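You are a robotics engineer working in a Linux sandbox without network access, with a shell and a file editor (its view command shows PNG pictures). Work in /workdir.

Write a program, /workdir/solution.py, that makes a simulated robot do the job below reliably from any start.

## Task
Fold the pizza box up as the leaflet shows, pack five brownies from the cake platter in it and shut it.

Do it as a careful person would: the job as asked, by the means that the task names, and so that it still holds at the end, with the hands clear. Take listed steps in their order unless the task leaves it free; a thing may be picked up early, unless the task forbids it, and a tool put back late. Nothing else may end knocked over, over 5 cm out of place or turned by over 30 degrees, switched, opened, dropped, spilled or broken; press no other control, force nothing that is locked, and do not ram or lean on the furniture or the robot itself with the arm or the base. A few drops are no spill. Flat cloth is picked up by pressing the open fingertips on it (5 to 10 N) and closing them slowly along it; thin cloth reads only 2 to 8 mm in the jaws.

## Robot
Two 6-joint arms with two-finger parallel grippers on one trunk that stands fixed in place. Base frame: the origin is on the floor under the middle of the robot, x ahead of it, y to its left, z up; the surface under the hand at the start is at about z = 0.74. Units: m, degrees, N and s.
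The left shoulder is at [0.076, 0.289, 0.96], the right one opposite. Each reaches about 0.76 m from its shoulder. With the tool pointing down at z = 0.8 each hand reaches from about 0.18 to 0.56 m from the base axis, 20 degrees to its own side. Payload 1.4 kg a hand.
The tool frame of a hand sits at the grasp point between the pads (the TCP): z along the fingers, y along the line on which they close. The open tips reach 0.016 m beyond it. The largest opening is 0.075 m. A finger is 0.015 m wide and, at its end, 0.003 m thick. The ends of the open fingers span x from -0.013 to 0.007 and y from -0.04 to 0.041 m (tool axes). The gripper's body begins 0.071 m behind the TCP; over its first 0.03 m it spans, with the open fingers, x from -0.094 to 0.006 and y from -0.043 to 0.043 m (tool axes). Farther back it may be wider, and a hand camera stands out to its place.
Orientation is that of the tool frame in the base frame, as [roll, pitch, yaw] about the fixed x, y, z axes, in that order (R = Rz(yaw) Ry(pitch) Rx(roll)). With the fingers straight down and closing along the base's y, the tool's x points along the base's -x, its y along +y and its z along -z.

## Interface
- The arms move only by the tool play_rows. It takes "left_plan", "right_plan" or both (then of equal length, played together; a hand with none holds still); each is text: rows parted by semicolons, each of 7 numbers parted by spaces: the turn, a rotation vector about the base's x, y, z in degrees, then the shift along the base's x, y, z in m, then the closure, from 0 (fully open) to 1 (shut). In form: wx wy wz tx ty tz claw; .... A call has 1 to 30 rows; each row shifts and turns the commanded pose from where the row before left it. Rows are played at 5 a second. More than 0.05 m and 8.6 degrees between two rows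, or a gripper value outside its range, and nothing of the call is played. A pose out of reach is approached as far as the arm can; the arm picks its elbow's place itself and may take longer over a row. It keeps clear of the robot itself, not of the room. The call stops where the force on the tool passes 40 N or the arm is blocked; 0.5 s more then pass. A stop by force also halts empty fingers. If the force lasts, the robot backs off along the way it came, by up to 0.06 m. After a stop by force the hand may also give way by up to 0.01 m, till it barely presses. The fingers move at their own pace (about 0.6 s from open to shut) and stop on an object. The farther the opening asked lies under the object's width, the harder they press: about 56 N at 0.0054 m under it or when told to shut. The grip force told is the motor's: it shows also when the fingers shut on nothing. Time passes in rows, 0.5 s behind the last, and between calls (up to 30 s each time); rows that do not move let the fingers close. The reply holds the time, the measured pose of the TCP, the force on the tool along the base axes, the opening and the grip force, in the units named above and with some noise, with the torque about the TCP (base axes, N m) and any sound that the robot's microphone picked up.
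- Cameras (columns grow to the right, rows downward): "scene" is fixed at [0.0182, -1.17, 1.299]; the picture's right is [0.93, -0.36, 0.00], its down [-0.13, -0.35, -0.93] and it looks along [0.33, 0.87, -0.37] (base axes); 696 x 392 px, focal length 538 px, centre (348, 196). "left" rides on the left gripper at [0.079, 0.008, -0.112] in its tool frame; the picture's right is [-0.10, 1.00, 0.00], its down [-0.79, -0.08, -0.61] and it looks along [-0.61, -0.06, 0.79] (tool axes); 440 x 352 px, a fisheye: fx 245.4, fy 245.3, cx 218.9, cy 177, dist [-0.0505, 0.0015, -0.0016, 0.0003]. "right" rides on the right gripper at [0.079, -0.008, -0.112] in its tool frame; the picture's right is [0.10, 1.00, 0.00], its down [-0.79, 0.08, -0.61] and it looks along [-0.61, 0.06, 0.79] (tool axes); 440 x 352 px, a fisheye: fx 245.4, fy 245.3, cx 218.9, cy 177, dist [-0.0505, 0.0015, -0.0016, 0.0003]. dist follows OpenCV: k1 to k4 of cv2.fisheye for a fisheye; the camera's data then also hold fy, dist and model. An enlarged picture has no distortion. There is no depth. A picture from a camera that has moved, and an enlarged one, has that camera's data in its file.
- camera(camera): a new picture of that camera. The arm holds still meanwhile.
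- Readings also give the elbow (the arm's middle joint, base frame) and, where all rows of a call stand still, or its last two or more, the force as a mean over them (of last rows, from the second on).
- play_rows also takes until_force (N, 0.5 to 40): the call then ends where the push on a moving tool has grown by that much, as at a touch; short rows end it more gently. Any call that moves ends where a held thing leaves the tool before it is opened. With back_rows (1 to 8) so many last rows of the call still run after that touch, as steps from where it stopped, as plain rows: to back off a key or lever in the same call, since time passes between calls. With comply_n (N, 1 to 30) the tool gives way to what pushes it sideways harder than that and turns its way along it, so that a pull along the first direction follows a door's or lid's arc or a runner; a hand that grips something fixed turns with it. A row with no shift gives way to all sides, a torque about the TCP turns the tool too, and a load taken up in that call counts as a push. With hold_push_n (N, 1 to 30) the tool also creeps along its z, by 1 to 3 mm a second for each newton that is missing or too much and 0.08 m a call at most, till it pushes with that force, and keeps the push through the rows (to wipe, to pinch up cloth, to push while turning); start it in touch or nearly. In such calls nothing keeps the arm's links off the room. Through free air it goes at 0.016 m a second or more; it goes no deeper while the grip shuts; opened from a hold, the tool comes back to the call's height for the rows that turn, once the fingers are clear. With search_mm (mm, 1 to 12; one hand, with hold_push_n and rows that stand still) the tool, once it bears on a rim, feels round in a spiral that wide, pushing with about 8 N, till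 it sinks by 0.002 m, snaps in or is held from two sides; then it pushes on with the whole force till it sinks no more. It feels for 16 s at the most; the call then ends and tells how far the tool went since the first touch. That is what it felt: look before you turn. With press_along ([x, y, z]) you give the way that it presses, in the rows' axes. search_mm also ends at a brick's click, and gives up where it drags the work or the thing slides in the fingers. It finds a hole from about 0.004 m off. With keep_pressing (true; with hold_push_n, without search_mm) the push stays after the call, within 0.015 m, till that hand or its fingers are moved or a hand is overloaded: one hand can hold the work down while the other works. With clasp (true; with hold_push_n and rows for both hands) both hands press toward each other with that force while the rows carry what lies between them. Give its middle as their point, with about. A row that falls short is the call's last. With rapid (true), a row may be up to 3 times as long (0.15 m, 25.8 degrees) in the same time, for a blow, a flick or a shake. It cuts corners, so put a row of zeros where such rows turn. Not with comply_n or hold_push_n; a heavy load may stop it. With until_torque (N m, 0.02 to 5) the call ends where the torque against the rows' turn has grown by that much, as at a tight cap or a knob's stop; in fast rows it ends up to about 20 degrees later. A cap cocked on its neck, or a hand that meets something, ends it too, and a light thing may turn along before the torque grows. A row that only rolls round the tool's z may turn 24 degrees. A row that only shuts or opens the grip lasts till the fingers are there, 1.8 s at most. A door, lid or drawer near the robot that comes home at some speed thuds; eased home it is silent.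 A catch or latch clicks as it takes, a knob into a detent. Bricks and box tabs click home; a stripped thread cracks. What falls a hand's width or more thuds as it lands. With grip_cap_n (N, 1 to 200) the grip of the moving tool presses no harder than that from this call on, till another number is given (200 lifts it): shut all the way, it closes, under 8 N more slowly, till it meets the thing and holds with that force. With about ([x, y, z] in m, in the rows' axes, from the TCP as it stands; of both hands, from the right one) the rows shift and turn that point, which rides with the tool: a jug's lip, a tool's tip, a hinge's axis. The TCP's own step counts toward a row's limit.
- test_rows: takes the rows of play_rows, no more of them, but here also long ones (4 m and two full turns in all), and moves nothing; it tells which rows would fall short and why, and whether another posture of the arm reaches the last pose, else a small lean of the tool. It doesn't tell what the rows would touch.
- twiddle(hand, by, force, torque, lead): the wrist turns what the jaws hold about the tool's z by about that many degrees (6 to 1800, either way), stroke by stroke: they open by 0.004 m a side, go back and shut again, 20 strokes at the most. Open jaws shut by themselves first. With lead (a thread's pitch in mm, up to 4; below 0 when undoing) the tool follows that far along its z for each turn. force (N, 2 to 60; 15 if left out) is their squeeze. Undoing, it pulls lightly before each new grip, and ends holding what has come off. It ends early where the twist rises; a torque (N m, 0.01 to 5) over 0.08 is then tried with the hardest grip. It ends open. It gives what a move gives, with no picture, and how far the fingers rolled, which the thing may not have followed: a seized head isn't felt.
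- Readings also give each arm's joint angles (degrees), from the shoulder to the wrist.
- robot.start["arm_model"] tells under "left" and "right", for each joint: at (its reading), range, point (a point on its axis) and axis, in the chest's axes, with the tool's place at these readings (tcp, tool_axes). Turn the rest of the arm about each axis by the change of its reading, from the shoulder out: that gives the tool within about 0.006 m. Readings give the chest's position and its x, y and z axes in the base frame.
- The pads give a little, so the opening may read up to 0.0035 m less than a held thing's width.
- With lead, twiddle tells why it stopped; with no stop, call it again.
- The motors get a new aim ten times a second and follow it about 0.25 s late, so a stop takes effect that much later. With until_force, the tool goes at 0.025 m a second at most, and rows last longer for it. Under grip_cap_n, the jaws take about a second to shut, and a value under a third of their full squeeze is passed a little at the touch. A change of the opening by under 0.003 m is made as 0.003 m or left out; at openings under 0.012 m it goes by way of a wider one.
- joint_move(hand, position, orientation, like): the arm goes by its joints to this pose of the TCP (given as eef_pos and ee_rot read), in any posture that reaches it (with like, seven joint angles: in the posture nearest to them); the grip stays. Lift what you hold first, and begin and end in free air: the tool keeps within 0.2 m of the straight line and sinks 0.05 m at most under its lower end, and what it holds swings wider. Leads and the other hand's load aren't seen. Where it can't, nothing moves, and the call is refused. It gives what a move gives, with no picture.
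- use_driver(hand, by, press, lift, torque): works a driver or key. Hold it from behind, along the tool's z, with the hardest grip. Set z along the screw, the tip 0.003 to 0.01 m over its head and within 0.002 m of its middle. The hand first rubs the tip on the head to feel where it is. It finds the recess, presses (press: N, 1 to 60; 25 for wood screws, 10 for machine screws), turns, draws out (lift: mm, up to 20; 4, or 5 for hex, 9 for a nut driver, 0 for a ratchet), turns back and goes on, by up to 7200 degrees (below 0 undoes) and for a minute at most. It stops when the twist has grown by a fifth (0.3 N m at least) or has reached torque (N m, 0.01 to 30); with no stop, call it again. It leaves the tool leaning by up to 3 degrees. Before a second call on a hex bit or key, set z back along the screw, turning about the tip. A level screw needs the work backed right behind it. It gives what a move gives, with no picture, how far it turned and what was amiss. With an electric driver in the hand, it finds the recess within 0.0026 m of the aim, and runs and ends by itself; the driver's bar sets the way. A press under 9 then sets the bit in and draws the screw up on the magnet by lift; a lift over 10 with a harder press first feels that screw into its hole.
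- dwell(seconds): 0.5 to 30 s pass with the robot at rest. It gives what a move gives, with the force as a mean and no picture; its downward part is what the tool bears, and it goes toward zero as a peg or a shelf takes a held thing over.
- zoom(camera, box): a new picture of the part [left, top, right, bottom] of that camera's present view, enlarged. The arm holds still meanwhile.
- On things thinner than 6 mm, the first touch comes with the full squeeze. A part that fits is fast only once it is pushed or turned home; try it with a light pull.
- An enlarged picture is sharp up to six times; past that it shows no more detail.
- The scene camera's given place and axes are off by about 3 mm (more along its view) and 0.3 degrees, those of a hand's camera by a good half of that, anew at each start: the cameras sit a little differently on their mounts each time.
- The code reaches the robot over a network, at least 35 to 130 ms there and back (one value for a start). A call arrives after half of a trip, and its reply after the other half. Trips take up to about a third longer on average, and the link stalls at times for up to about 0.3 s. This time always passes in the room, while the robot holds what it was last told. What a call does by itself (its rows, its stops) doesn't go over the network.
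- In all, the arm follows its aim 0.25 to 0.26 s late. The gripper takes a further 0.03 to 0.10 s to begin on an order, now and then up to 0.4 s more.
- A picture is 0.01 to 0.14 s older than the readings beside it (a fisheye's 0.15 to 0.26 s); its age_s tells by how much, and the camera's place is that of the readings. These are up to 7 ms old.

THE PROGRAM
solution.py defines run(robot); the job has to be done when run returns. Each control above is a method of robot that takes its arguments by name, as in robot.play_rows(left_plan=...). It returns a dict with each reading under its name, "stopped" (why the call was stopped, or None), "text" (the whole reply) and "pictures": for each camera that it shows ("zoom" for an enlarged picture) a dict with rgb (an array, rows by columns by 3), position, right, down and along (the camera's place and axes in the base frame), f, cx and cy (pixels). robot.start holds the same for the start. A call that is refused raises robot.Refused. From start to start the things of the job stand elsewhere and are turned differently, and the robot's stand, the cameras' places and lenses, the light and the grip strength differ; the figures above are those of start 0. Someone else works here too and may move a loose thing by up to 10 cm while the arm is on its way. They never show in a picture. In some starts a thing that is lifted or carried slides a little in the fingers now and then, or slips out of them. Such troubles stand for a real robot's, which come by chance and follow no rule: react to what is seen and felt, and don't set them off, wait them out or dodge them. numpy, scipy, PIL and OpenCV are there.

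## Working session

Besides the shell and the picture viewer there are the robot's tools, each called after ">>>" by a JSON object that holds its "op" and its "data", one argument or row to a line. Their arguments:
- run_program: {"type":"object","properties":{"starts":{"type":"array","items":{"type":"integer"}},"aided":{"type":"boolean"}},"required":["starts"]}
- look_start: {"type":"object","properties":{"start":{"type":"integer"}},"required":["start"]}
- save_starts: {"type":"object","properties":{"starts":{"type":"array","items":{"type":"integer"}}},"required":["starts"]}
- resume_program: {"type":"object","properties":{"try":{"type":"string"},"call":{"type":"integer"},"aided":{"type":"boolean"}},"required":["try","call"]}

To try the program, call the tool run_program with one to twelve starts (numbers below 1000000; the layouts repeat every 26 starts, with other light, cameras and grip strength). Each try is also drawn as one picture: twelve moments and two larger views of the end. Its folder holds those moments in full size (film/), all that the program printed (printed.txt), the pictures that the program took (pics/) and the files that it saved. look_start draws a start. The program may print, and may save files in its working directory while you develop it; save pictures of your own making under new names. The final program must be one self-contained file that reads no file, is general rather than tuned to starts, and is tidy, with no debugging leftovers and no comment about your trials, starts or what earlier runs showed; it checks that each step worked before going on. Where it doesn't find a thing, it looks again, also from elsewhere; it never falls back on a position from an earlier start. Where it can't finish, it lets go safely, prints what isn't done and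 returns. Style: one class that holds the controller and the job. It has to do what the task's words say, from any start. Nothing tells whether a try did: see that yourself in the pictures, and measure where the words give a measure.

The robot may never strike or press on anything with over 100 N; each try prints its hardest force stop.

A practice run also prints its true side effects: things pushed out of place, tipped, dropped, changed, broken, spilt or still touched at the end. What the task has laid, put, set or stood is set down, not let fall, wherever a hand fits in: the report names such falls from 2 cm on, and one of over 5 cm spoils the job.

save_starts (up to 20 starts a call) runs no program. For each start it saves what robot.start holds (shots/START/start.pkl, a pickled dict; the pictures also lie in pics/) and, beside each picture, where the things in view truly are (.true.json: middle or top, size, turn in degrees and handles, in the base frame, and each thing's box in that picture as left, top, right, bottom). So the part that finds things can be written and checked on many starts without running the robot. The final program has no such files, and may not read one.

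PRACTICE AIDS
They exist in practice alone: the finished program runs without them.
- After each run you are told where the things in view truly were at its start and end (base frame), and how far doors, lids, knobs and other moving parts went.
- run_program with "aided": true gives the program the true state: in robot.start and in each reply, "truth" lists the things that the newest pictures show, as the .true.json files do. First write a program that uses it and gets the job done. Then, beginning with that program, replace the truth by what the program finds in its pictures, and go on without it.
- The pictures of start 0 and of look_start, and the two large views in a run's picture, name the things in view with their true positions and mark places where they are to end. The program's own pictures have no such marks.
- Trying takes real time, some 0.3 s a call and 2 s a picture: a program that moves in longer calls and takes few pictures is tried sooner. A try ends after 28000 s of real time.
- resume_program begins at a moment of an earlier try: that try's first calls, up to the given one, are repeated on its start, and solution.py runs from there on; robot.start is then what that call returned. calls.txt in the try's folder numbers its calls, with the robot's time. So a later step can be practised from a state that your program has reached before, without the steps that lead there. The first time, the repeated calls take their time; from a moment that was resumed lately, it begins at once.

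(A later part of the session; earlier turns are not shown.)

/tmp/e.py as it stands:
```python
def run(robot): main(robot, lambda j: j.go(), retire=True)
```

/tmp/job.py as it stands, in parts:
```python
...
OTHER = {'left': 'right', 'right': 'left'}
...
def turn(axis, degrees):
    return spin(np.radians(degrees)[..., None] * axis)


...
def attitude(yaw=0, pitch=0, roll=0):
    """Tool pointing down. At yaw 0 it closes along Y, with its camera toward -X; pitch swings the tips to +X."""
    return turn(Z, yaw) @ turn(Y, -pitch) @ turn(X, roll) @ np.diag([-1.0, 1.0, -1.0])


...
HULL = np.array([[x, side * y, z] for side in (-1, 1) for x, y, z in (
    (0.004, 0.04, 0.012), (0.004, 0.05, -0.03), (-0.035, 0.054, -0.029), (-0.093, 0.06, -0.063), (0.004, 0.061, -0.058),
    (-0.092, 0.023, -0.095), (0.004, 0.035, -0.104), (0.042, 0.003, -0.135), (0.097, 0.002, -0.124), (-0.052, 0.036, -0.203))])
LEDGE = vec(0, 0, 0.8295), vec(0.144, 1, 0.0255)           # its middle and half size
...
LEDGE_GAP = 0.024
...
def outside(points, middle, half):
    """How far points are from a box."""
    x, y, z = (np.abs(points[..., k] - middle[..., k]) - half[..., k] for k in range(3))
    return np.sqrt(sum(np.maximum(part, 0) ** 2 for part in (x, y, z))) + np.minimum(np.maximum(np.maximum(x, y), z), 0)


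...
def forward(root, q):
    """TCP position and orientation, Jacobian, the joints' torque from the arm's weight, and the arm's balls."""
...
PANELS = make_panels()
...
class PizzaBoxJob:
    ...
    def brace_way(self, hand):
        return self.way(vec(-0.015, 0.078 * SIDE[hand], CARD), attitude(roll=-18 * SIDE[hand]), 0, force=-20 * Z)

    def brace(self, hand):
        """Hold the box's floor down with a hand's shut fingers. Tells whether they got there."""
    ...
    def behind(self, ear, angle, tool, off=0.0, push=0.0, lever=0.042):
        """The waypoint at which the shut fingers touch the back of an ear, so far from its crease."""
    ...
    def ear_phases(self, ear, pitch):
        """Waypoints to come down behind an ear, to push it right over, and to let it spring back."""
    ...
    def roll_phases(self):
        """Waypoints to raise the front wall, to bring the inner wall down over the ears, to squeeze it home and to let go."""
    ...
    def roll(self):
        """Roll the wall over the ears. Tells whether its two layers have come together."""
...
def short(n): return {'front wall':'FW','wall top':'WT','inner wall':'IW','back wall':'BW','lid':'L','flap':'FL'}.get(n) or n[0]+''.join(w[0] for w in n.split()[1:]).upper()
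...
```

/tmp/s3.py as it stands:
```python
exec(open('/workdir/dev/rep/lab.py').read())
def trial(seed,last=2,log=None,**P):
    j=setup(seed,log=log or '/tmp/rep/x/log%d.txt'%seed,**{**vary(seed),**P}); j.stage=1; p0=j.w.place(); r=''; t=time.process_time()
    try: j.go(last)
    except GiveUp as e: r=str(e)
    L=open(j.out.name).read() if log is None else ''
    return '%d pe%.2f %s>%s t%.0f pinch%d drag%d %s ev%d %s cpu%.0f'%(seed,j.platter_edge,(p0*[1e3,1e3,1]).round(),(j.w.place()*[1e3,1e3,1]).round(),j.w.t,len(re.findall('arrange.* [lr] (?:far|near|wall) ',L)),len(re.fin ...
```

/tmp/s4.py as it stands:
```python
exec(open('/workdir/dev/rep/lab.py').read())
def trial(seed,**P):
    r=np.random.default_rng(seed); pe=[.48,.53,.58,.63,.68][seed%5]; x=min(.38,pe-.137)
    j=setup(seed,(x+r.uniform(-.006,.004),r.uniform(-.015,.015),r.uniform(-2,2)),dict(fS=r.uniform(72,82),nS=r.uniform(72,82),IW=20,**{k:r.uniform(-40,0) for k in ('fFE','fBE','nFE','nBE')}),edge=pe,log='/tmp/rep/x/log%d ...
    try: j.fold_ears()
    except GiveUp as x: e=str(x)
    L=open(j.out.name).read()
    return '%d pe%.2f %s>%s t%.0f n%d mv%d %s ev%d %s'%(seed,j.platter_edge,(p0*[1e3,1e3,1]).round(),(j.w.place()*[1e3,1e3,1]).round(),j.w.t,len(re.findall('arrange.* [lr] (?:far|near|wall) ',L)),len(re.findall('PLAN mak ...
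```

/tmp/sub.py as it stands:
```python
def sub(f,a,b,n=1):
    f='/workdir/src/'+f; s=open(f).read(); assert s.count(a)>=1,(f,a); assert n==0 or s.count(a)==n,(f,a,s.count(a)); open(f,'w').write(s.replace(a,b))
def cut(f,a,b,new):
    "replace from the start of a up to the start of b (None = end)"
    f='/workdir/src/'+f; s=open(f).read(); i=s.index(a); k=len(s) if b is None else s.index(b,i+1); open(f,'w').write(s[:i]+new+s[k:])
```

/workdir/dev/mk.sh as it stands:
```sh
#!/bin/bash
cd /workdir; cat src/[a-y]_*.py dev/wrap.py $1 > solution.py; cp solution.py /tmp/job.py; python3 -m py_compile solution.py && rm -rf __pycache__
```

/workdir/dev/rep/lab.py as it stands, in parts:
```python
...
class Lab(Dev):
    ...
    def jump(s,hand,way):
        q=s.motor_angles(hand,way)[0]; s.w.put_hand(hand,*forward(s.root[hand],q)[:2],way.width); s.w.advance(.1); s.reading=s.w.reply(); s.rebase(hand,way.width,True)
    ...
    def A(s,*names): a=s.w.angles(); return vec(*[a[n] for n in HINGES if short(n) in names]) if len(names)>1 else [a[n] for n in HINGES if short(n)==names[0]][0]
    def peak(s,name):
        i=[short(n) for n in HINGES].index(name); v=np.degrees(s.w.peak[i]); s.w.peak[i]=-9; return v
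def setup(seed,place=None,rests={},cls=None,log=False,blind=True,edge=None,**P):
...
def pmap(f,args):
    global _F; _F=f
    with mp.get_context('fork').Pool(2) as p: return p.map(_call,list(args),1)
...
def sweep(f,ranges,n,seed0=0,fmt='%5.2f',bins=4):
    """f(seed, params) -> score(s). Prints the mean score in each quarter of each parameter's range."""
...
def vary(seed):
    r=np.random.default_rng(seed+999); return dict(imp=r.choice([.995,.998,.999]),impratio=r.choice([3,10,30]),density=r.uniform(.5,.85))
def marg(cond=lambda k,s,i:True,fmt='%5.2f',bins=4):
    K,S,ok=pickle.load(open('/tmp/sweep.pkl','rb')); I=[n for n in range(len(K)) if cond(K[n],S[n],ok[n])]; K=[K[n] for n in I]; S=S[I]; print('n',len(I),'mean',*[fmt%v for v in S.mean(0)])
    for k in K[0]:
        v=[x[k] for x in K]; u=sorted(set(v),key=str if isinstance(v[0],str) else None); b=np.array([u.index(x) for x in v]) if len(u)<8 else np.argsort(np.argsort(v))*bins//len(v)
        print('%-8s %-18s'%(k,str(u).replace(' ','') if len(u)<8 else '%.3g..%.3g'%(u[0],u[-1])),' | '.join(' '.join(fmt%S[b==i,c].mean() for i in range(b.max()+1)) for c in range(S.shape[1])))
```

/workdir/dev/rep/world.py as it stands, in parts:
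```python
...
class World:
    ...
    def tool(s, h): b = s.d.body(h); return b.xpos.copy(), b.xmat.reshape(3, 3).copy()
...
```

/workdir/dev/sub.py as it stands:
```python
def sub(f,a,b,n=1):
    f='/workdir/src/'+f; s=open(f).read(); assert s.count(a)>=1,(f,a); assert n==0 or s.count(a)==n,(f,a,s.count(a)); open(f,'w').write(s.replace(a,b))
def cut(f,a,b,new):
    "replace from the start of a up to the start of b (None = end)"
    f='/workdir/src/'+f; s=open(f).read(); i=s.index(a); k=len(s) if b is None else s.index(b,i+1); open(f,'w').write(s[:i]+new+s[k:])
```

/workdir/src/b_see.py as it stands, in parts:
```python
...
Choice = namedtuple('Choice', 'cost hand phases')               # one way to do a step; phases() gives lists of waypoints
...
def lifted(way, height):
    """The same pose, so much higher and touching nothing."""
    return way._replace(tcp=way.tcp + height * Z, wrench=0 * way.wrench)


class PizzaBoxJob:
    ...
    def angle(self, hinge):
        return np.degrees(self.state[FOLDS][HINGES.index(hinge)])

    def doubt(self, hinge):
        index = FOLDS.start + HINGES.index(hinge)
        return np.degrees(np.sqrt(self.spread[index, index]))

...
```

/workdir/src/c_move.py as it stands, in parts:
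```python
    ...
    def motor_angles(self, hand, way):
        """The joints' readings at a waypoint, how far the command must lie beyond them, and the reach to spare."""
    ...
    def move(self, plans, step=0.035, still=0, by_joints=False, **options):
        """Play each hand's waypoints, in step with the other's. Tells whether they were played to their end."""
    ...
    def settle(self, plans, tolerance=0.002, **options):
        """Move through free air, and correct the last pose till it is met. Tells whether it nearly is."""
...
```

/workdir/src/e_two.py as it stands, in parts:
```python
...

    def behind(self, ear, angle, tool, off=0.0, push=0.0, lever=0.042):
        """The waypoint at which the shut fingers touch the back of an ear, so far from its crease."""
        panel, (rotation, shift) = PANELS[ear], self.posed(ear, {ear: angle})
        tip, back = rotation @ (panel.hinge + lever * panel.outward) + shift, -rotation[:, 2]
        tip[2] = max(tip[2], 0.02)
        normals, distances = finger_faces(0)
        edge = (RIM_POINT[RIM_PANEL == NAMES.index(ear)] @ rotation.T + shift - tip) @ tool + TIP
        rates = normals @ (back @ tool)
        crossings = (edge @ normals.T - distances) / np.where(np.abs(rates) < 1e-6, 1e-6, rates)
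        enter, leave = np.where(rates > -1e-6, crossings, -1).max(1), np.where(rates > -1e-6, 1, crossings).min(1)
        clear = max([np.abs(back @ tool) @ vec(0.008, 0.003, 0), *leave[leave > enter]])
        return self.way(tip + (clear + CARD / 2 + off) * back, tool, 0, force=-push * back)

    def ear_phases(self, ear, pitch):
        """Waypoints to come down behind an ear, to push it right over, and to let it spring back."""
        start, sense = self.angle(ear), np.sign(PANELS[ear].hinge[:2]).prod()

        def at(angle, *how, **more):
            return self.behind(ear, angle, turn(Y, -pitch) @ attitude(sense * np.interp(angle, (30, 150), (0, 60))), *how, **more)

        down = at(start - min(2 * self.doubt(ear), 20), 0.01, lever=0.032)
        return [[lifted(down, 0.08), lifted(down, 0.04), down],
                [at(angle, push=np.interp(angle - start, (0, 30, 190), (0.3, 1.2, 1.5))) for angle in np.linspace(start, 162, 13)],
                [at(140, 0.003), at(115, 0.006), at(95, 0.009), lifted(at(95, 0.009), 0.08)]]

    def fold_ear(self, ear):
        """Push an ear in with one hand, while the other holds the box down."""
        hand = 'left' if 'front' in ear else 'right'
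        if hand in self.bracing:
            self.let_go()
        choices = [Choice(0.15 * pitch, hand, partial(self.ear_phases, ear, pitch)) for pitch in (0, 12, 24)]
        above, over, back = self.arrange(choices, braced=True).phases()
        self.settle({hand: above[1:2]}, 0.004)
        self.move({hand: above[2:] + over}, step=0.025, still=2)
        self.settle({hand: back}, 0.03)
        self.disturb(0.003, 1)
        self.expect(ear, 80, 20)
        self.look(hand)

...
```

```bash
cd /workdir; cat > /tmp/t.py <<'EOF'
exec(open('/workdir/dev/rep/lab.py').read())
def f(seed,K):
    r=np.random.default_rng(seed); ear=K['ear']; side=PANELS[ear].parent; hand='left' if 'front' in ear else 'right'
    j=setup(seed,(.376,r.uniform(-.03,.03),r.uniform(-3,3)),{short(side):K['S'],short(ear):K['E']},edge=.58,**vary(seed))
    j.jump(OTHER[hand],lifted(j.brace_way(OTHER[hand]),.02)); pitch=K['pitch']+12*('far' in ear)
    start, sense = j.angle(ear), np.sign(PANELS[ear].hinge[:2]).prod()
    def at(angle, off=0, push=0, lever=None):
        w=j.behind(ear, angle, turn(Y, -pitch) @ attitude(sense * np.interp(angle, (30, 150), (0, K['yaw']))), off, push, lever or np.interp(angle,(-40,-5,70,130),(.04,K['lev'],K['lev'],K['lev2'])))
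        return w._replace(tcp=w.tcp+K['dz']*Z*np.interp(angle,(-30,0),(0,1)))
    down=at(start-4,.01,lever=.032); j.jump(hand,lifted(down,.06)); j.brace(OTHER[hand]); s0=j.A(short(side))
    j.settle({hand:[lifted(down,.04)]},.004); j.w.events.clear(); j.peak(short(side))
    j.move({hand:[down]+[at(a,push=np.interp(a-start,(0,30,190),(.3,K['push'],K['push2']))) for a in np.linspace(start,K['end'],13)]},step=.025,still=2); ev=len(j.w.events)
    j.settle({hand:[at(140,.003),at(115,.006),at(95,.009),lifted(at(95,.009),.08)]},.03)
    e=j.A(short(ear))
    return e>72, e if e>60 else 80, j.A(short(side))-s0, j.peak(short(side)), ev>0
import sys
for ears in (['near back ear','near front ear'],['far back ear','far front ear']):
    sweep(f,dict(ear=ears,S=(76,87),E=(-45,0),pitch=(-2,4),yaw=(0,60),lev=(.042,.058),lev2=(.038,.054),dz=(-.012,.008),push=(.5,2),push2=(.5,2.5),end=(150,170)),160,fmt='%4.1f')
EOF
python3 /tmp/t.py
```

```text
n 160 of 160 mean  0.5 82.3 -1.6 107.1  0.3 137s
ear      ['nearbackear','nearfrontear']  0.6  0.5 | 82.1 82.4 | -1.7 -1.4 | 104.5 109.2 |  0.3  0.3
S        (76,87)             0.7  0.8  0.4  0.3 | 84.0 82.5 81.6 81.2 | -4.5 -3.4 -0.3  1.2 | 97.1 97.7 111.4 118.8 |  0.4  0.3  0.3  0.2
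E        (-45,0)             0.3  0.4  0.5  0.8 | 80.7 81.9 82.0 83.9 | -2.1 -1.8 -0.4 -1.9 | 118.2 112.0 106.2 95.3 |  0.4  0.3  0.2  0.3
pitch    (-2,4)              0.6  0.6  0.5  0.5 | 81.0 83.2 82.4 82.3 | -2.2 -1.7 -0.8 -1.6 | 103.9 107.3 109.0 108.0 |  0.4  0.3  0.2  0.3
yaw      (0,60)              0.5  0.6  0.6  0.4 | 83.4 81.7 82.5 81.3 | -0.8 -2.1 -1.8 -1.7 | 110.0 102.7 104.4 111.0 |  0.2  0.5  0.2  0.2
lev      (0.042,0.058)       0.3  0.4  0.5  0.8 | 80.7 82.9 82.5 83.2 | -0.2 -0.3 -1.7 -4.0 | 116.8 111.9 105.5 93.9 |  0.3  0.2  0.3  0.3
lev2     (0.038,0.054)       0.5  0.6  0.5  0.5 | 82.5 82.5 82.6 81.6 | -1.5 -2.1 -1.6 -1.2 | 107.8 102.5 110.3 108.0 |  0.3  0.2  0.2  0.4
dz       (-0.012,0.008)      0.5  0.5  0.5  0.7 | 83.0 82.2 79.9 83.6 | -1.3 -1.6 -1.7 -1.7 | 110.6 109.5 104.7 101.9 |  0.4  0.3  0.3  0.2
push     (0.5,2)             0.6  0.6  0.4  0.4 | 81.8 83.9 81.1 81.7 | -2.3 -1.0 -1.7 -1.2 | 106.0 106.4 108.1 108.5 |  0.3  0.2  0.4  0.2
push2    (0.5,2.5)           0.5  0.6  0.5  0.5 | 80.0 83.1 82.8 82.7 | -1.2 -1.6 -1.4 -2.0 | 104.9 104.2 110.9 107.9 |  0.4  0.2  0.3  0.3
end      (150,170)           0.5  0.6  0.5  0.5 | 79.8 82.5 84.0 83.8 | -1.8 -1.0 -1.6 -1.9 | 105.8 104.5 110.3 108.6 |  0.4  0.2  0.2  0.4
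n 160 of 160 mean  0.8 86.0 -3.2 96.5  0.0 160s
ear      ['farbackear','farfrontear']  0.8  0.8 | 86.5 85.5 | -3.4 -3.0 | 95.7 97.3 |  0.0  0.0
S        (76,87)             0.9  1.0  0.9  0.5 | 87.1 87.1 86.4 83.5 | -5.8 -3.9 -3.1 -0.2 | 89.4 91.7 96.8 106.8 |  0.0  0.0  0.0  0.0
E        (-45,0)             0.8  0.8  0.8  0.9 | 85.5 86.1 85.6 86.3 | -4.9 -3.9 -1.9 -2.4 | 101.7 97.9 96.7 91.6 |  0.0  0.0  0.0  0.0
pitch    (-2,4)              0.9  0.8  0.8  0.8 | 86.1 85.8 85.8 86.1 | -3.7 -3.2 -2.4 -3.5 | 95.6 96.7 98.3 95.7 |  0.0  0.0  0.0  0.1
yaw      (0,60)              0.8  0.8  0.9  0.8 | 85.9 85.1 86.1 86.9 | -3.2 -3.5 -3.0 -2.9 | 98.1 95.1 95.1 97.7 |  0.0  0.0  0.0  0.1
lev      (0.042,0.058)       0.6  0.8  0.9  1.0 | 83.9 87.7 86.4 86.2 | -1.8 -2.2 -4.3 -4.4 | 104.4 97.0 93.9 90.3 |  0.0  0.0  0.0  0.1
lev2     (0.038,0.054)       0.8  0.9  0.8  0.8 | 86.1 84.8 86.7 86.2 | -3.6 -3.5 -3.0 -2.7 | 95.6 94.0 99.1 97.7 |  0.0  0.1  0.0  0.0
dz       (-0.012,0.008)      0.8  0.9  0.9  0.8 | 86.3 86.2 86.4 84.9 | -3.3 -3.8 -3.3 -2.3 | 98.3 96.2 96.7 94.4 |  0.0  0.1  0.0  0.0
push     (0.5,2)             0.8  0.8  0.9  0.9 | 85.4 85.9 85.4 87.5 | -3.2 -2.2 -4.4 -3.5 | 97.0 96.3 97.0 95.9 |  0.0  0.0  0.1  0.0
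push2    (0.5,2.5)           0.7  0.9  0.9  0.9 | 82.5 85.2 87.5 87.8 | -1.9 -3.4 -3.6 -3.6 | 97.4 95.5 96.4 97.0 |  0.0  0.0  0.0  0.0
end      (150,170)           0.8  0.8  0.8  0.9 | 82.7 85.6 86.8 90.2 | -3.4 -2.2 -3.2 -4.1 | 97.2 96.7 97.2 94.8 |  0.0  0.0  0.0  0.0
```

```bash
cd /workdir; python3 - <<'EOF'
s=open('/tmp/t.py').read()
s=s.replace("np.interp(angle, (30, 150), (0, K['yaw']))","np.interp(angle, (30, 150), (K['yaw0'], K['yaw']))").replace("(-40,-5,70,130),(.04,","(-40,-5,70,130),(K['lev0'],")
s=s[:s.index('import sys')]+"""
for ears in (['near back ear','near front ear'],['far back ear','far front ear']):
    sweep(f,dict(ear=ears,S=(79,87),E=(-45,-10),pitch=(-1,1),yaw0=(-40,40),yaw=(0,50),lev0=(.04,.056),lev=(.052,.066),lev2=(.04,.054),dz=(-.006,.016),push=(.3,1.5),push2=(1,2.5),end=(160,170)),200 if 'near' in ears[0] else 120,fmt='%4.1f')
"""
open('/tmp/t.py','w').write(s)
EOF
python3 /tmp/t.py
```

```text
n 200 of 200 mean  0.5 83.2 -2.4 95.4  0.3 178s
ear      ['nearbackear','nearfrontear']  0.4  0.5 | 82.5 83.9 | -2.2 -2.7 | 94.0 96.9 |  0.3  0.3
S        (79,87)             0.5  0.6  0.5  0.4 | 82.8 84.3 82.7 82.9 | -3.8 -3.5 -1.9 -0.9 | 91.3 92.9 94.0 102.2 |  0.4  0.2  0.4  0.2
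E        (-45,-10)           0.4  0.6  0.5  0.5 | 82.3 83.4 83.4 83.6 | -2.9 -3.4 -1.6 -1.7 | 100.1 95.0 93.7 92.4 |  0.2  0.3  0.3  0.3
pitch    (-1,1)              0.5  0.5  0.4  0.6 | 83.9 82.9 81.9 83.8 | -2.6 -2.6 -1.5 -2.7 | 93.6 94.3 95.5 98.5 |  0.3  0.3  0.3  0.3
yaw0     (-40,40)            0.5  0.4  0.5  0.4 | 83.0 82.9 84.0 82.8 | -2.4 -2.1 -2.8 -2.5 | 90.2 93.0 97.9 100.1 |  0.3  0.3  0.3  0.2
yaw      (0,50)              0.5  0.6  0.5  0.3 | 85.3 83.3 83.1 80.9 | -2.6 -2.6 -2.9 -1.6 | 94.6 96.0 93.7 97.7 |  0.1  0.3  0.4  0.4
lev0     (0.04,0.056)        0.5  0.5  0.4  0.5 | 83.5 82.9 82.7 83.7 | -2.3 -2.5 -2.3 -2.6 | 93.8 97.5 94.6 95.6 |  0.3  0.3  0.3  0.2
lev      (0.052,0.066)       0.5  0.6  0.4  0.4 | 83.3 83.9 82.8 82.7 | -2.4 -2.8 -2.0 -2.5 | 99.4 96.5 93.6 90.4 |  0.3  0.3  0.2  0.3
lev2     (0.04,0.054)        0.5  0.5  0.4  0.5 | 82.4 84.4 83.0 82.5 | -2.7 -2.5 -1.9 -2.6 | 94.7 94.3 96.3 96.7 |  0.2  0.2  0.3  0.5
dz       (-0.006,0.016)      0.6  0.7  0.5  0.1 | 85.6 83.7 82.5 80.5 | -2.5 -3.5 -3.0 -0.8 | 101.7 93.2 94.4 91.6 |  0.4  0.3  0.2  0.2
push     (0.3,1.5)           0.4  0.5  0.5  0.4 | 82.3 83.7 83.7 83.3 | -2.3 -2.3 -3.1 -2.1 | 94.8 93.8 92.7 100.3 |  0.3  0.3  0.3  0.3
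push2    (1,2.5)             0.5  0.5  0.5  0.4 | 82.3 83.0 84.2 83.2 | -2.6 -2.5 -2.1 -2.5 | 93.6 93.3 98.9 96.1 |  0.2  0.3  0.3  0.3
end      (160,170)           0.5  0.4  0.5  0.5 | 82.3 81.8 83.2 84.9 | -2.1 -1.9 -2.4 -3.1 | 93.0 97.6 97.5 93.9 |  0.3  0.3  0.3  0.2
n 120 of 120 mean  0.6 85.6 -2.9 90.0  0.0 109s
ear      ['farbackear','farfrontear']  0.6  0.7 | 85.1 86.0 | -2.8 -3.0 | 89.7 90.2 |  0.0  0.0
S        (79,87)             0.7  0.5  0.5  0.7 | 85.1 85.3 84.6 86.9 | -4.8 -2.7 -2.0 -2.2 | 86.9 88.6 89.9 93.6 |  0.0  0.0  0.0  0.0
E        (-45,-10)           0.6  0.7  0.6  0.6 | 84.2 86.7 85.3 86.2 | -3.7 -3.3 -2.1 -2.5 | 91.5 90.5 88.8 88.9 |  0.0  0.0  0.0  0.0
pitch    (-1,1)              0.4  0.7  0.6  0.8 | 82.9 86.1 85.7 86.7 | -2.2 -3.3 -2.3 -3.3 | 88.8 89.6 90.3 91.1 |  0.0  0.0  0.0  0.0
yaw0     (-40,40)            0.7  0.4  0.6  0.8 | 85.6 83.7 86.7 86.6 | -2.1 -2.1 -3.7 -3.8 | 89.4 90.7 89.8 89.8 |  0.0  0.0  0.0  0.0
yaw      (0,50)              0.6  0.8  0.6  0.6 | 85.5 87.3 85.0 84.9 | -2.6 -3.2 -2.8 -3.1 | 89.9 91.5 89.3 89.6 |  0.0  0.0  0.0  0.0
lev0     (0.04,0.056)        0.6  0.6  0.7  0.5 | 84.9 84.8 87.1 85.2 | -2.1 -2.6 -3.1 -3.8 | 89.4 90.5 90.1 89.8 |  0.0  0.0  0.0  0.0
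lev      (0.052,0.066)       0.8  0.8  0.4  0.4 | 87.1 86.8 83.0 84.0 | -3.0 -3.3 -2.7 -2.5 | 91.5 90.4 89.2 87.5 |  0.0  0.0  0.0  0.0
lev2     (0.04,0.054)        0.6  0.6  0.6  0.8 | 83.5 85.2 86.3 87.7 | -2.8 -3.0 -2.6 -3.3 | 89.2 90.0 90.1 90.8 |  0.0  0.0  0.0  0.1
dz       (-0.006,0.016)      0.8  0.8  0.8  0.2 | 88.6 86.5 86.6 81.2 | -3.8 -3.7 -3.7 -0.8 | 91.6 89.4 88.9 89.5 |  0.0  0.1  0.0  0.0
push     (0.3,1.5)           0.6  0.6  0.5  0.7 | 85.7 86.2 84.0 86.1 | -3.3 -2.4 -2.8 -3.0 | 89.1 89.9 89.9 91.1 |  0.0  0.0  0.0  0.0
push2    (1,2.5)             0.4  0.6  0.7  0.7 | 83.8 85.2 87.4 85.8 | -2.5 -3.3 -3.0 -2.9 | 89.3 89.2 91.4 89.8 |  0.0  0.0  0.0  0.0
end      (160,170)           0.5  0.7  0.7  0.6 | 84.6 85.8 86.1 85.6 | -2.3 -2.9 -3.1 -3.2 | 89.2 90.5 90.2 89.8 |  0.0  0.0  0.0  0.0
```

```bash
cd /workdir; cat > /tmp/p.py <<'EOF'
exec(open('/tmp/sub.py').read())
sub('e_two.py','''    def behind(self, ear, angle, tool, off=0.0, push=0.0, lever=0.042):''','''    def behind(self, ear, angle, tool, lever, off, push):''')
cut('e_two.py','''        def at(angle, *how, **more):''','''        return [[lifted(down, 0.08)''','''        def at(angle, off=0.0, push=0.0):
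            yaw = np.interp(angle, (30, 150), (-25, 5) if 'near' in ear else (0, 25))
            lever = np.interp(angle, (-55, -5, 70, 130), (0.034, 0.054, 0.054, 0.049))
            return self.behind(ear, angle, turn(Y, -pitch) @ attitude(sense * yaw), lever, off, push)

        down = at(start - min(2 * self.doubt(ear), 20), 0.01)
''')
sub('e_two.py','''(0.3, 1.2, 1.5))) for angle in np.linspace(start, 162, 13)]''','''(0.3, 0.9, 1.9))) for angle in np.linspace(start, 164, 13)]''')
EOF
python3 /tmp/p.py; sed -n '/def ear_phases/,/def fold_ear(/p' src/e_two.py; dev/mk.sh /tmp/e.py; cat > /tmp/t.py <<'EOF'
exec(open('/tmp/s3.py').read())
for r in pmap(trial,[(i,4) for i in (8,9,22,3)]): print(r)
EOF
python3 /tmp/t.py; grep -h -B1 WHY /tmp/rep/x/log{8,9,22,3}.txt | head -20
```

```text
    def ear_phases(self, ear, pitch):
        """Waypoints to come down behind an ear, to push it right over, and to let it spring back."""
        start, sense = self.angle(ear), np.sign(PANELS[ear].hinge[:2]).prod()

        def at(angle, off=0.0, push=0.0):
            yaw = np.interp(angle, (30, 150), (-25, 5) if 'near' in ear else (0, 25))
            lever = np.interp(angle, (-55, -5, 70, 130), (0.034, 0.054, 0.054, 0.049))
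            return self.behind(ear, angle, turn(Y, -pitch) @ attitude(sense * yaw), lever, off, push)

        down = at(start - min(2 * self.doubt(ear), 20), 0.01)
        return [[lifted(down, 0.08), lifted(down, 0.04), down],
                [at(angle, push=np.interp(angle - start, (0, 30, 190), (0.3, 0.9, 1.9))) for angle in np.linspace(start, 164, 13)],
                [at(140, 0.003), at(115, 0.006), at(95, 0.009), lifted(at(95, 0.009), 0.08)]]

    def fold_ear(self, ear):
8 pe0.48 [287. -85.  -9.]>[344.   4.  -0.] t195 pinch10 drag3 IW10 fS82 fFE-31 fBE94 nS82 nBE-29 ev1 the box cannot be brought to where it can be worked on cpu26
9 pe0.53 [357.  60.   2.]>[375. -15.  -1.] t210 pinch10 drag0 WT5 IW15 fS77 fFE87 fBE91 nS76 nFE82 nBE91 ev4  cpu19
22 pe0.48 [314.  57. -12.]>[339.   4.   1.] t364 pinch19 drag6 IW16 fS75 fFE82 fBE92 nS71 nFE87 nBE91 ev7  cpu36
3 pe0.58 [379. -87. -15.]>[432.   1.   0.] t249 pinch8 drag0 IW16 fS72 fFE88 fBE93 nS72 nFE87 nBE92 ev8  cpu29
PLAN arrange:868 s-106 - r near back ear 0 cpu0.1
   WHY ledge=-32@2 all=-35@2
   WHY ledge=-40@2 all=-43@2
   WHY ledge=-46@2 all=-49@2
--
PLAN arrange:868 s-71 - r near back ear 0 cpu0.1
   WHY ledge=-21@2 all=-24@2
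   WHY ledge=-30@2 all=-33@2
   WHY ledge=-38@2 all=-41@2
--
PLAN arrange:868 s-85 - r near back ear 0 cpu0.1
   WHY ledge=-25@2 all=-28@2
   WHY ledge=-33@2 all=-36@2
   WHY ledge=-40@2 all=-43@2
--
PLAN arrange:868 s-71 - r near back ear 0 cpu0.1
   WHY ledge=-21@2 all=-24@2
   WHY ledge=-29@2 all=-32@2
   WHY ledge=-36@2 all=-39@2
--
```

```bash
cd /workdir; cat > /tmp/p.py <<'EOF'
exec(open('/tmp/sub.py').read())
sub('e_two.py','''            yaw = np.interp(angle, (30, 150), (-25, 5) if 'near' in ear else (0, 25))
''','''            yaw = np.interp(angle, (-25, 5, 30, 150), (0, -25, -25, 5) if 'near' in ear else (0, 0, 0, 25))
''')
EOF
python3 /tmp/p.py; dev/mk.sh /tmp/e.py; cat > /tmp/t.py <<'EOF'
exec(open('/tmp/s3.py').read())
for r in pmap(trial,[(i,4) for i in (8,6,22,3)]): print(r)
EOF
python3 /tmp/t.py; grep -h -B1 WHY /tmp/rep/x/log{8,6,22,3}.txt | head -20; grep -h "^PLAN" /tmp/rep/x/log22.txt | cut -c1-100 | head -40
```

```text
8 pe0.48 [287. -85.  -9.]>[344.   4.  -0.] t195 pinch10 drag3 IW10 fS82 fFE-31 fBE94 nS82 nBE-29 ev1 the box cannot be brought to where it can be worked on cpu21
6 pe0.48 [ 280. -100.   11.]>[340.   6.   0.] t258 pinch9 drag1 IW16 fS77 fFE83 fBE89 nS75 nFE91 nBE91 ev5  cpu28
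22 pe0.48 [314.  57. -12.]>[337.   3.   0.] t278 pinch10 drag3 IW16 fS75 fFE84 fBE93 nS71 nFE91 nBE89 ev4  cpu24
3 pe0.58 [379. -87. -15.]>[375.  -9.  -0.] t228 pinch8 drag0 IW16 fS72 fFE89 fBE93 nS72 nFE88 nBE92 ev8  cpu22
PLAN arrange:868 s-54 - r near back ear 0 cpu0.0
   WHY ledge=-16@1 all=-19@1
   WHY ledge=-18@2 all=-21@2
   WHY ledge=-27@2 all=-30@2
--
PLAN arrange:868 s-11 - r near back ear 0 cpu0.0
   WHY ledge=-1@1 all=-4@1
   WHY ledge=-6@2 all=-9@2
   WHY ledge=-13@2 all=-16@2
--
PLAN arrange:868 s-29 - r near back ear 0 cpu0.1
   WHY ledge=-7@1 all=-10@1
   WHY ledge=-9@2 all=-12@2
   WHY ledge=-19@2 all=-22@2
--
PLAN arrange:868 s-16 - r near back ear 0 cpu0.1
   WHY ledge=-3@1 all=-6@1
   WHY ledge=-5@2 all=-8@2
   WHY ledge=-13@2 all=-16@2
--
PLAN arrange:868 s11 - l far side -0.035 [-90.   0.   0.] cpu0.0
PLAN arrange:868 s11 - l far side -0.035 [-90.   0.   0.] cpu0.0
PLAN arrange:868 s12 - l far side 0 [-90.   0.   0.] cpu0.0
PLAN arrange:868 s12 - l far side 0 [-90.   0.   0.] cpu0.0
PLAN twist_sid:1068 s9 [333.   0.   0.] l far side 0 [-90.   0.   0.] cpu0.0
PLAN arrange:868 s20 - l far side 0 [-90.   0.   0.] cpu0.0
PLAN take_alon:906 s9 [333.   0.   0.] l far side 0 [-90.   0.   0.] cpu0.0
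PLAN take_alon:906 s-5 [357.   0.  -7.] r near side 0.035 [90.  0.  0.] cpu0.2
PLAN arrange:868 s-11 - r near side 0.035 [90.  0.  0.] cpu0.0
PLAN make_way:884 s-17 [321.   0. -14.] r near side 0.07 [90.  0.  0.] cpu0.2
PLAN make_way:888 s11 - r far side -0.035 [90. 12.  0.] cpu0.0
PLAN take_alon:906 s-17 [321.   0. -14.] r near side 0.07 [90.  0.  0.] cpu0.3
PLAN arrange:868 s-20 - r near side 0.07 [90.  0.  0.] cpu0.1
PLAN make_way:884 s-17 [321.   0. -14.] r near side 0.07 [90.  0.  0.] cpu0.4
PLAN make_way:888 s11 - r far side -0.035 [90.  0.  0.] cpu0.0
PLAN take_alon:906 s-13 [333.   0. -14.] r near side 0.07 [90.  0.  0.] cpu0.3
PLAN arrange:868 s0 - r near side 0.07 [90.  0.  0.] cpu0.0
PLAN arrange:868 s-12 - r near side 0.07 [90.  0.  0.] cpu0.0
PLAN make_way:884 s-7 [357.   0.  -7.] r near side 0.035 [90.  0.  0.] cpu0.3
PLAN make_way:888 s11 - r far side 0 [90. 12.  0.] cpu0.0
PLAN take_alon:906 s-7 [357.   0.  -7.] r near side 0.035 [90.  0.  0.] cpu0.3
PLAN arrange:868 s-0 - r near side 0.035 [90.  0.  0.] cpu0.0
PLAN twist_sid:1068 s2 [333.   0.   0.] l near side 0.07 [-90. -25.   0.] cpu0.2
PLAN arrange:868 s20 - l near side 0.07 [-90. -25.   0.] cpu0.0
PLAN take_alon:906 s2 [333.   0.   0.] l near side 0.07 [-90. -25.   0.] cpu0.0
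PLAN take_alon:906 s11 [333.   0.   0.] l cpu0.0
PLAN arrange:868 s12 - l inner wall -0.022 [0. 0. 0.] cpu0.0
PLAN arrange:868 s12 - l inner wall -0.022 [0. 0. 0.] cpu0.0
PLAN arrange:868 s11 - r far back ear 0 cpu0.0
PLAN arrange:868 s-28 - r near back ear 0 cpu0.0
PLAN make_way:884 s5 [345.   0.   0.] r near back ear 0 cpu0.1
PLAN make_way:888 s11 - l far side 0 [-90. -12.   0.] cpu0.0
PLAN take_alon:906 s5 [345.   0.   0.] r near back ear 0 cpu0.1
PLAN arrange:868 s7 - r near back ear 0 cpu0.0
PLAN arrange:868 s4 - l far front ear 0 cpu0.0
PLAN arrange:868 s8 - l near front ear 0 cpu0.0
```

```bash
cd /workdir; cat > /tmp/p.py <<'EOF'
exec(open('/tmp/sub.py').read())
sub('e_two.py','''[Choice(0.15 * pitch, hand, partial(self.ear_phases, ear, pitch)) for pitch in (0, 12, 24)]''','''[Choice(0.15 * abs(pitch), hand, partial(self.ear_phases, ear, pitch)) for pitch in (0, 12, 24, -8, -16)]''')
EOF
python3 /tmp/p.py; dev/mk.sh /tmp/e.py; cat > /tmp/t.py <<'EOF'
exec(open('/tmp/s3.py').read())
for r in pmap(trial,[(i,4) for i in (8,22)]): print(r)
EOF
python3 /tmp/t.py; grep -h -B1 WHY /tmp/rep/x/log{8,22}.txt | head -20; python3 dev/rep/run.py 2>&1 | head -0; sed -n 1,25p dev/rep/run.py | cut -c1-200
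```

```text
8 pe0.48 [287. -85.  -9.]>[344.   4.  -0.] t195 pinch10 drag3 IW10 fS82 fFE-31 fBE94 nS82 nBE-29 ev1 the box cannot be brought to where it can be worked on cpu20
22 pe0.48 [314.  57. -12.]>[337.   3.   0.] t278 pinch10 drag3 IW16 fS75 fFE84 fBE93 nS71 nFE91 nBE89 ev4  cpu24
PLAN arrange:868 s-54 - r near back ear 0 cpu0.1
   WHY ledge=-16@1 all=-19@1
   WHY ledge=-18@2 all=-21@2
   WHY ledge=-27@2 all=-30@2
--
PLAN arrange:868 s-11 - r near back ear 0 cpu0.1
   WHY ledge=-1@1 all=-4@1
   WHY ledge=-6@2 all=-9@2
   WHY ledge=-13@2 all=-16@2
--
PLAN arrange:868 s-29 - r near back ear 0 cpu0.1
   WHY ledge=-7@1 all=-10@1
   WHY ledge=-9@2 all=-12@2
   WHY ledge=-19@2 all=-22@2
--
PLAN arrange:868 s-16 - r near back ear 0 cpu0.1
   WHY ledge=-3@1 all=-6@1
   WHY ledge=-5@2 all=-8@2
   WHY ledge=-13@2 all=-16@2
--
# run.py STARTS [k=v ...]: run /tmp/job.py in the replica
import sys,os,time,io,contextlib; os.environ['OMP_NUM_THREADS']=os.environ['OPENBLAS_NUM_THREADS']='1'
sys.path[:0]=['/workdir/dev/rep','/tmp']
from world import *
from multiprocessing import Pool
cv2.setNumThreads(1)
def one(n):
    D='/tmp/rep/start%d'%n; os.makedirs(D,exist_ok=True); os.chdir(D); import job; job.START=n
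    t=time.time(); w=World(n,**PAR); o=io.StringIO()
    with contextlib.redirect_stdout(o): job.run(w)
    return '%d: %s | real %.0fs hardest %.0f'%(n,o.getvalue().replace('\n',' '),time.time()-t,w.hardest)
PAR={a.split('=')[0]:eval(a.split('=')[1]) for a in sys.argv[2:]}
if __name__=='__main__':
    with Pool(2,maxtasksperchild=1) as p:
        for r in p.imap(one,eval('[%s]'%sys.argv[1])): print(r,flush=True)
```

```bash
cd /workdir; cat > /tmp/t.py <<'EOF'
exec(open('/workdir/dev/rep/lab.py').read())
j=setup(8,(.344,0,0),dict(fS=82,nS=82,fBE=90,nBE=-29),edge=.48,**vary(8))
for p in (0,-8,-16):
  for w in j.ear_phases('near back ear',p)[0]:
    q,give,sp=j.motor_angles('right',w); tcp,tool,*_=forward(j.root['right'],q+give); hull=tcp+HULL@tool.T; d=outside(hull,*LEDGE)-LEDGE_GAP-.012*(np.abs(hull[:,1])>.22)
    print(p,w.tcp*1e3,tcp*1e3,d.argmin(),HULL[d.argmin()]*1e3,hull[d.argmin()]*1e3,'%.0f'%(d.min()*1e3))
EOF
python3 /tmp/t.py
```

```text
0 [ 184.2 -110.9  852.3] [ 167.4 -107.9  865. ] 0 [  4. -40.  12.] [ 160.7 -148.   854.6] -7
0 [ 184.2 -110.9  812.3] [ 167.4 -107.9  824.7] 0 [  4. -40.  12.] [ 160.7 -148.   814.3] -7
0 [ 184.2 -110.9  772.3] [ 167.4 -108.   784.3] 1 [  4. -50. -30.] [ 164.3 -157.   816.1] -4
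-8 [ 181.2 -107.3  851.2] [ 165.  -102.9  866.6] 0 [  4. -40.  12.] [ 156.5 -142.9  857.1] -11
-8 [ 181.2 -107.3  811.2] [ 165.  -102.9  826.3] 0 [  4. -40.  12.] [ 156.5 -142.9  816.8] -12
-8 [ 181.2 -107.3  771.2] [ 164.9 -103.   786. ] 1 [  4. -50. -30.] [ 165.9 -152.2  817.6] -2
-16 [ 174.  -100.8  849. ] [158.9 -95.2 866.9] 0 [  4. -40.  12.] [ 148.8 -135.1  858.6] -18
-16 [ 174.  -100.8  809. ] [158.9 -95.3 826.6] 0 [  4. -40.  12.] [ 148.7 -135.1  818.3] -19
-16 [ 174.  -100.8  769. ] [158.8 -95.4 786.4] 1 [  4. -50. -30.] [ 163.7 -144.7  817.4] -4
```

```bash
cd /workdir; cat > /tmp/p.py <<'EOF'
exec(open('/tmp/sub.py').read())
sub('e_two.py','''for pitch in (0, 12, 24, -8, -16)]''','''for pitch in (0, 12, 24)]''')
sub('e_two.py','''0.15 * abs(pitch)''','''0.15 * pitch''')
sub('e_two.py','''        tip[2] = max(tip[2], 0.02)
''','''        tip[2] = max(tip[2] + np.interp(angle, (-10, 30), (0.008, 0)), 0.02)
''')
sub('e_two.py','''            lever = np.interp(angle, (-55, -5, 70, 130), (0.034, 0.054, 0.054, 0.049))
''','''            lever = min(np.interp(angle, (70, 130), (0.054, 0.049)), np.interp(angle - start, (-4, 0, 25), (0.026, 0.042, 0.054)))
''')
sub('e_two.py','''down = at(start - min(2 * self.doubt(ear), 20), 0.01)''','''down = at(start - np.clip(2 * self.doubt(ear), 4, 20), 0.009)''')
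EOF
python3 /tmp/p.py; dev/mk.sh /tmp/e.py; cat > /tmp/t.py <<'EOF'
exec(open('/tmp/s4.py').read())
for r in pmap(trial,range(12)): print(r)
exec(open('/tmp/s3.py').read())
for r in pmap(trial,[(i,4) for i in (8,6)]): print(r)
EOF
python3 /tmp/t.py; grep -h -B1 WHY /tmp/rep/x/log{8,6}.txt | head -20
```

```text
0 pe0.48 [343.  -7.  -2.]>[335.   1.  -0.] t70 n0 mv0 IW20 fS69 fFE90 fBE86 nS74 nFE91 nBE85 ev0 
1 pe0.53 [379.  13.  -1.]>[379.  13.  -1.] t56 n0 mv0 IW20 fS78 fFE95 fBE96 nS71 nFE94 nBE84 ev1 
2 pe0.58 [377.  -6.   1.]>[377.  -6.   1.] t52 n0 mv0 IW20 fS70 fFE90 fBE90 nS73 nFE91 nBE91 ev0 
3 pe0.63 [375.  -8.   1.]>[375.  -8.   1.] t53 n0 mv0 IW20 fS75 fFE90 fBE93 nS67 nFE92 nBE92 ev0 
4 pe0.68 [383.   0.   2.]>[384.   0.   2.] t53 n0 mv0 IW20 fS70 fFE90 fBE91 nS73 nFE92 nBE87 ev0 
5 pe0.48 [344.   9.  -0.]>[335.  -1.   1.] t89 n0 mv0 IW20 fS72 fFE89 fBE95 nS69 nFE86 nBE88 ev0 
6 pe0.53 [379.  -5.  -1.]>[379.  -5.  -1.] t53 n0 mv0 IW20 fS73 fFE89 fBE87 nS76 nFE93 nBE91 ev0 
7 pe0.58 [380.  12.   1.]>[380.  12.   1.] t53 n0 mv0 IW20 fS71 fFE91 fBE82 nS70 nFE95 nBE93 ev0 
8 pe0.63 [377.  15.  -1.]>[377.  15.  -1.] t52 n0 mv0 IW20 fS77 fFE95 fBE93 nS76 nFE95 nBE91 ev0 
9 pe0.68 [383.  -6.   0.]>[383.  -6.   0.] t53 n0 mv0 IW20 fS77 fFE90 fBE86 nS75 nFE85 nBE89 ev1 
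10 pe0.48 [347.  -9.   1.]>[332.  -2.  -1.] t66 n0 mv0 IW20 fS70 fFE82 fBE90 fW44 nS71 nFE93 nBE87 ev0 
11 pe0.53 [375.   0.   1.]>[376.   1.   1.] t51 n0 mv0 IW20 fS69 fFE94 fBE82 nS69 nFE92 nBE94 ev0 
8 pe0.48 [287. -85.  -9.]>[344.   3.  -1.] t191 pinch11 drag1 IW10 fS80 fFE93 fBE97 nS77 nFE94 nBE94 ev1  cpu17
6 pe0.48 [ 280. -100.   11.]>[338.   3.   0.] t210 pinch10 drag1 IW16 fS77 fFE85 fBE90 nS76 nFE89 nBE93 ev2  cpu23
PLAN arrange:868 s-5 - r near back ear 0 cpu0.0
   WHY ledge=-2@1 all=-5@1
   WHY ledge=-6@2 all=-9@2
   WHY ledge=-15@4 all=-18@4
--
PLAN arrange:868 s-3 - l far front ear 0 cpu0.0
   WHY spare=2@0 table=-2@3 all=2@0 j4=6@0
   WHY table=-5@3
   WHY table=-8@3
--
PLAN arrange:868 s-47 - r near back ear 0 cpu0.0
   WHY ledge=-15@4 all=-18@4
   WHY ledge=-24@4 all=-27@4
   WHY ledge=-33@4 all=-36@4
```

```bash
cd /workdir; cp /tmp/job.py /tmp/job_bg.py; cat > /tmp/w1.py <<'EOF'
exec(open('/workdir/dev/rep/lab.py').read())
def f(seed,K):
    r=np.random.default_rng(seed); u=lambda d:r.uniform(-d,d)
    j=setup(seed,(.37+u(.015),u(.03),u(3)),dict(fS=K['S']+u(4),nS=K['S']+u(4),fFE=K['E']+u(4),nFE=K['E']+u(4),fBE=88,nBE=88,FW=K['FW'],WT=K['WT'],IW=K['IW']),edge=.58,mu_card=K['mu'],**vary(seed))
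    j.jump('right',lifted(j.brace_way('right'),.02)); j.jump('left',j.roll_phases()[0][0]); j.brace('right'); j.peak('fFE'); j.peak('nFE'); t=j.w.t
    ok=j.roll()
    return ok, j.A('FW')>85 and j.A('WT')+j.A('IW')>165, max(j.peak('fFE'),j.peak('nFE')), j.A('WT'), j.w.t-t
sweep(f,dict(S=(68,86),E=(45,95),FW=(15,30),WT=(38,50),IW=(5,30),mu=(.35,.6)),240,fmt='%4.1f')
marg(lambda k,s,i:k['E']<70,fmt='%4.1f')
EOF
(python3 /tmp/w1.py > /tmp/w1.out 2>&1 &) ; sleep 3; dev/mk.sh /tmp/e4.py; cp /tmp/job_bg.py /tmp/job.py; tail -2 solution.py
```

```text
    j.mark('end'); pickle.dump(j.robot.trace, open('trace.pkl', 'wb')); pickle.dump(j.snaps, open('snaps.pkl', 'wb')); pickle.dump([{**p, 'aim': {h: tuple(w) for h, w in p['aim'].items()}} for p in j.pics], open('pics.pkl', 'wb'))
def run(robot): main(robot, lambda j: j.go(4))
```

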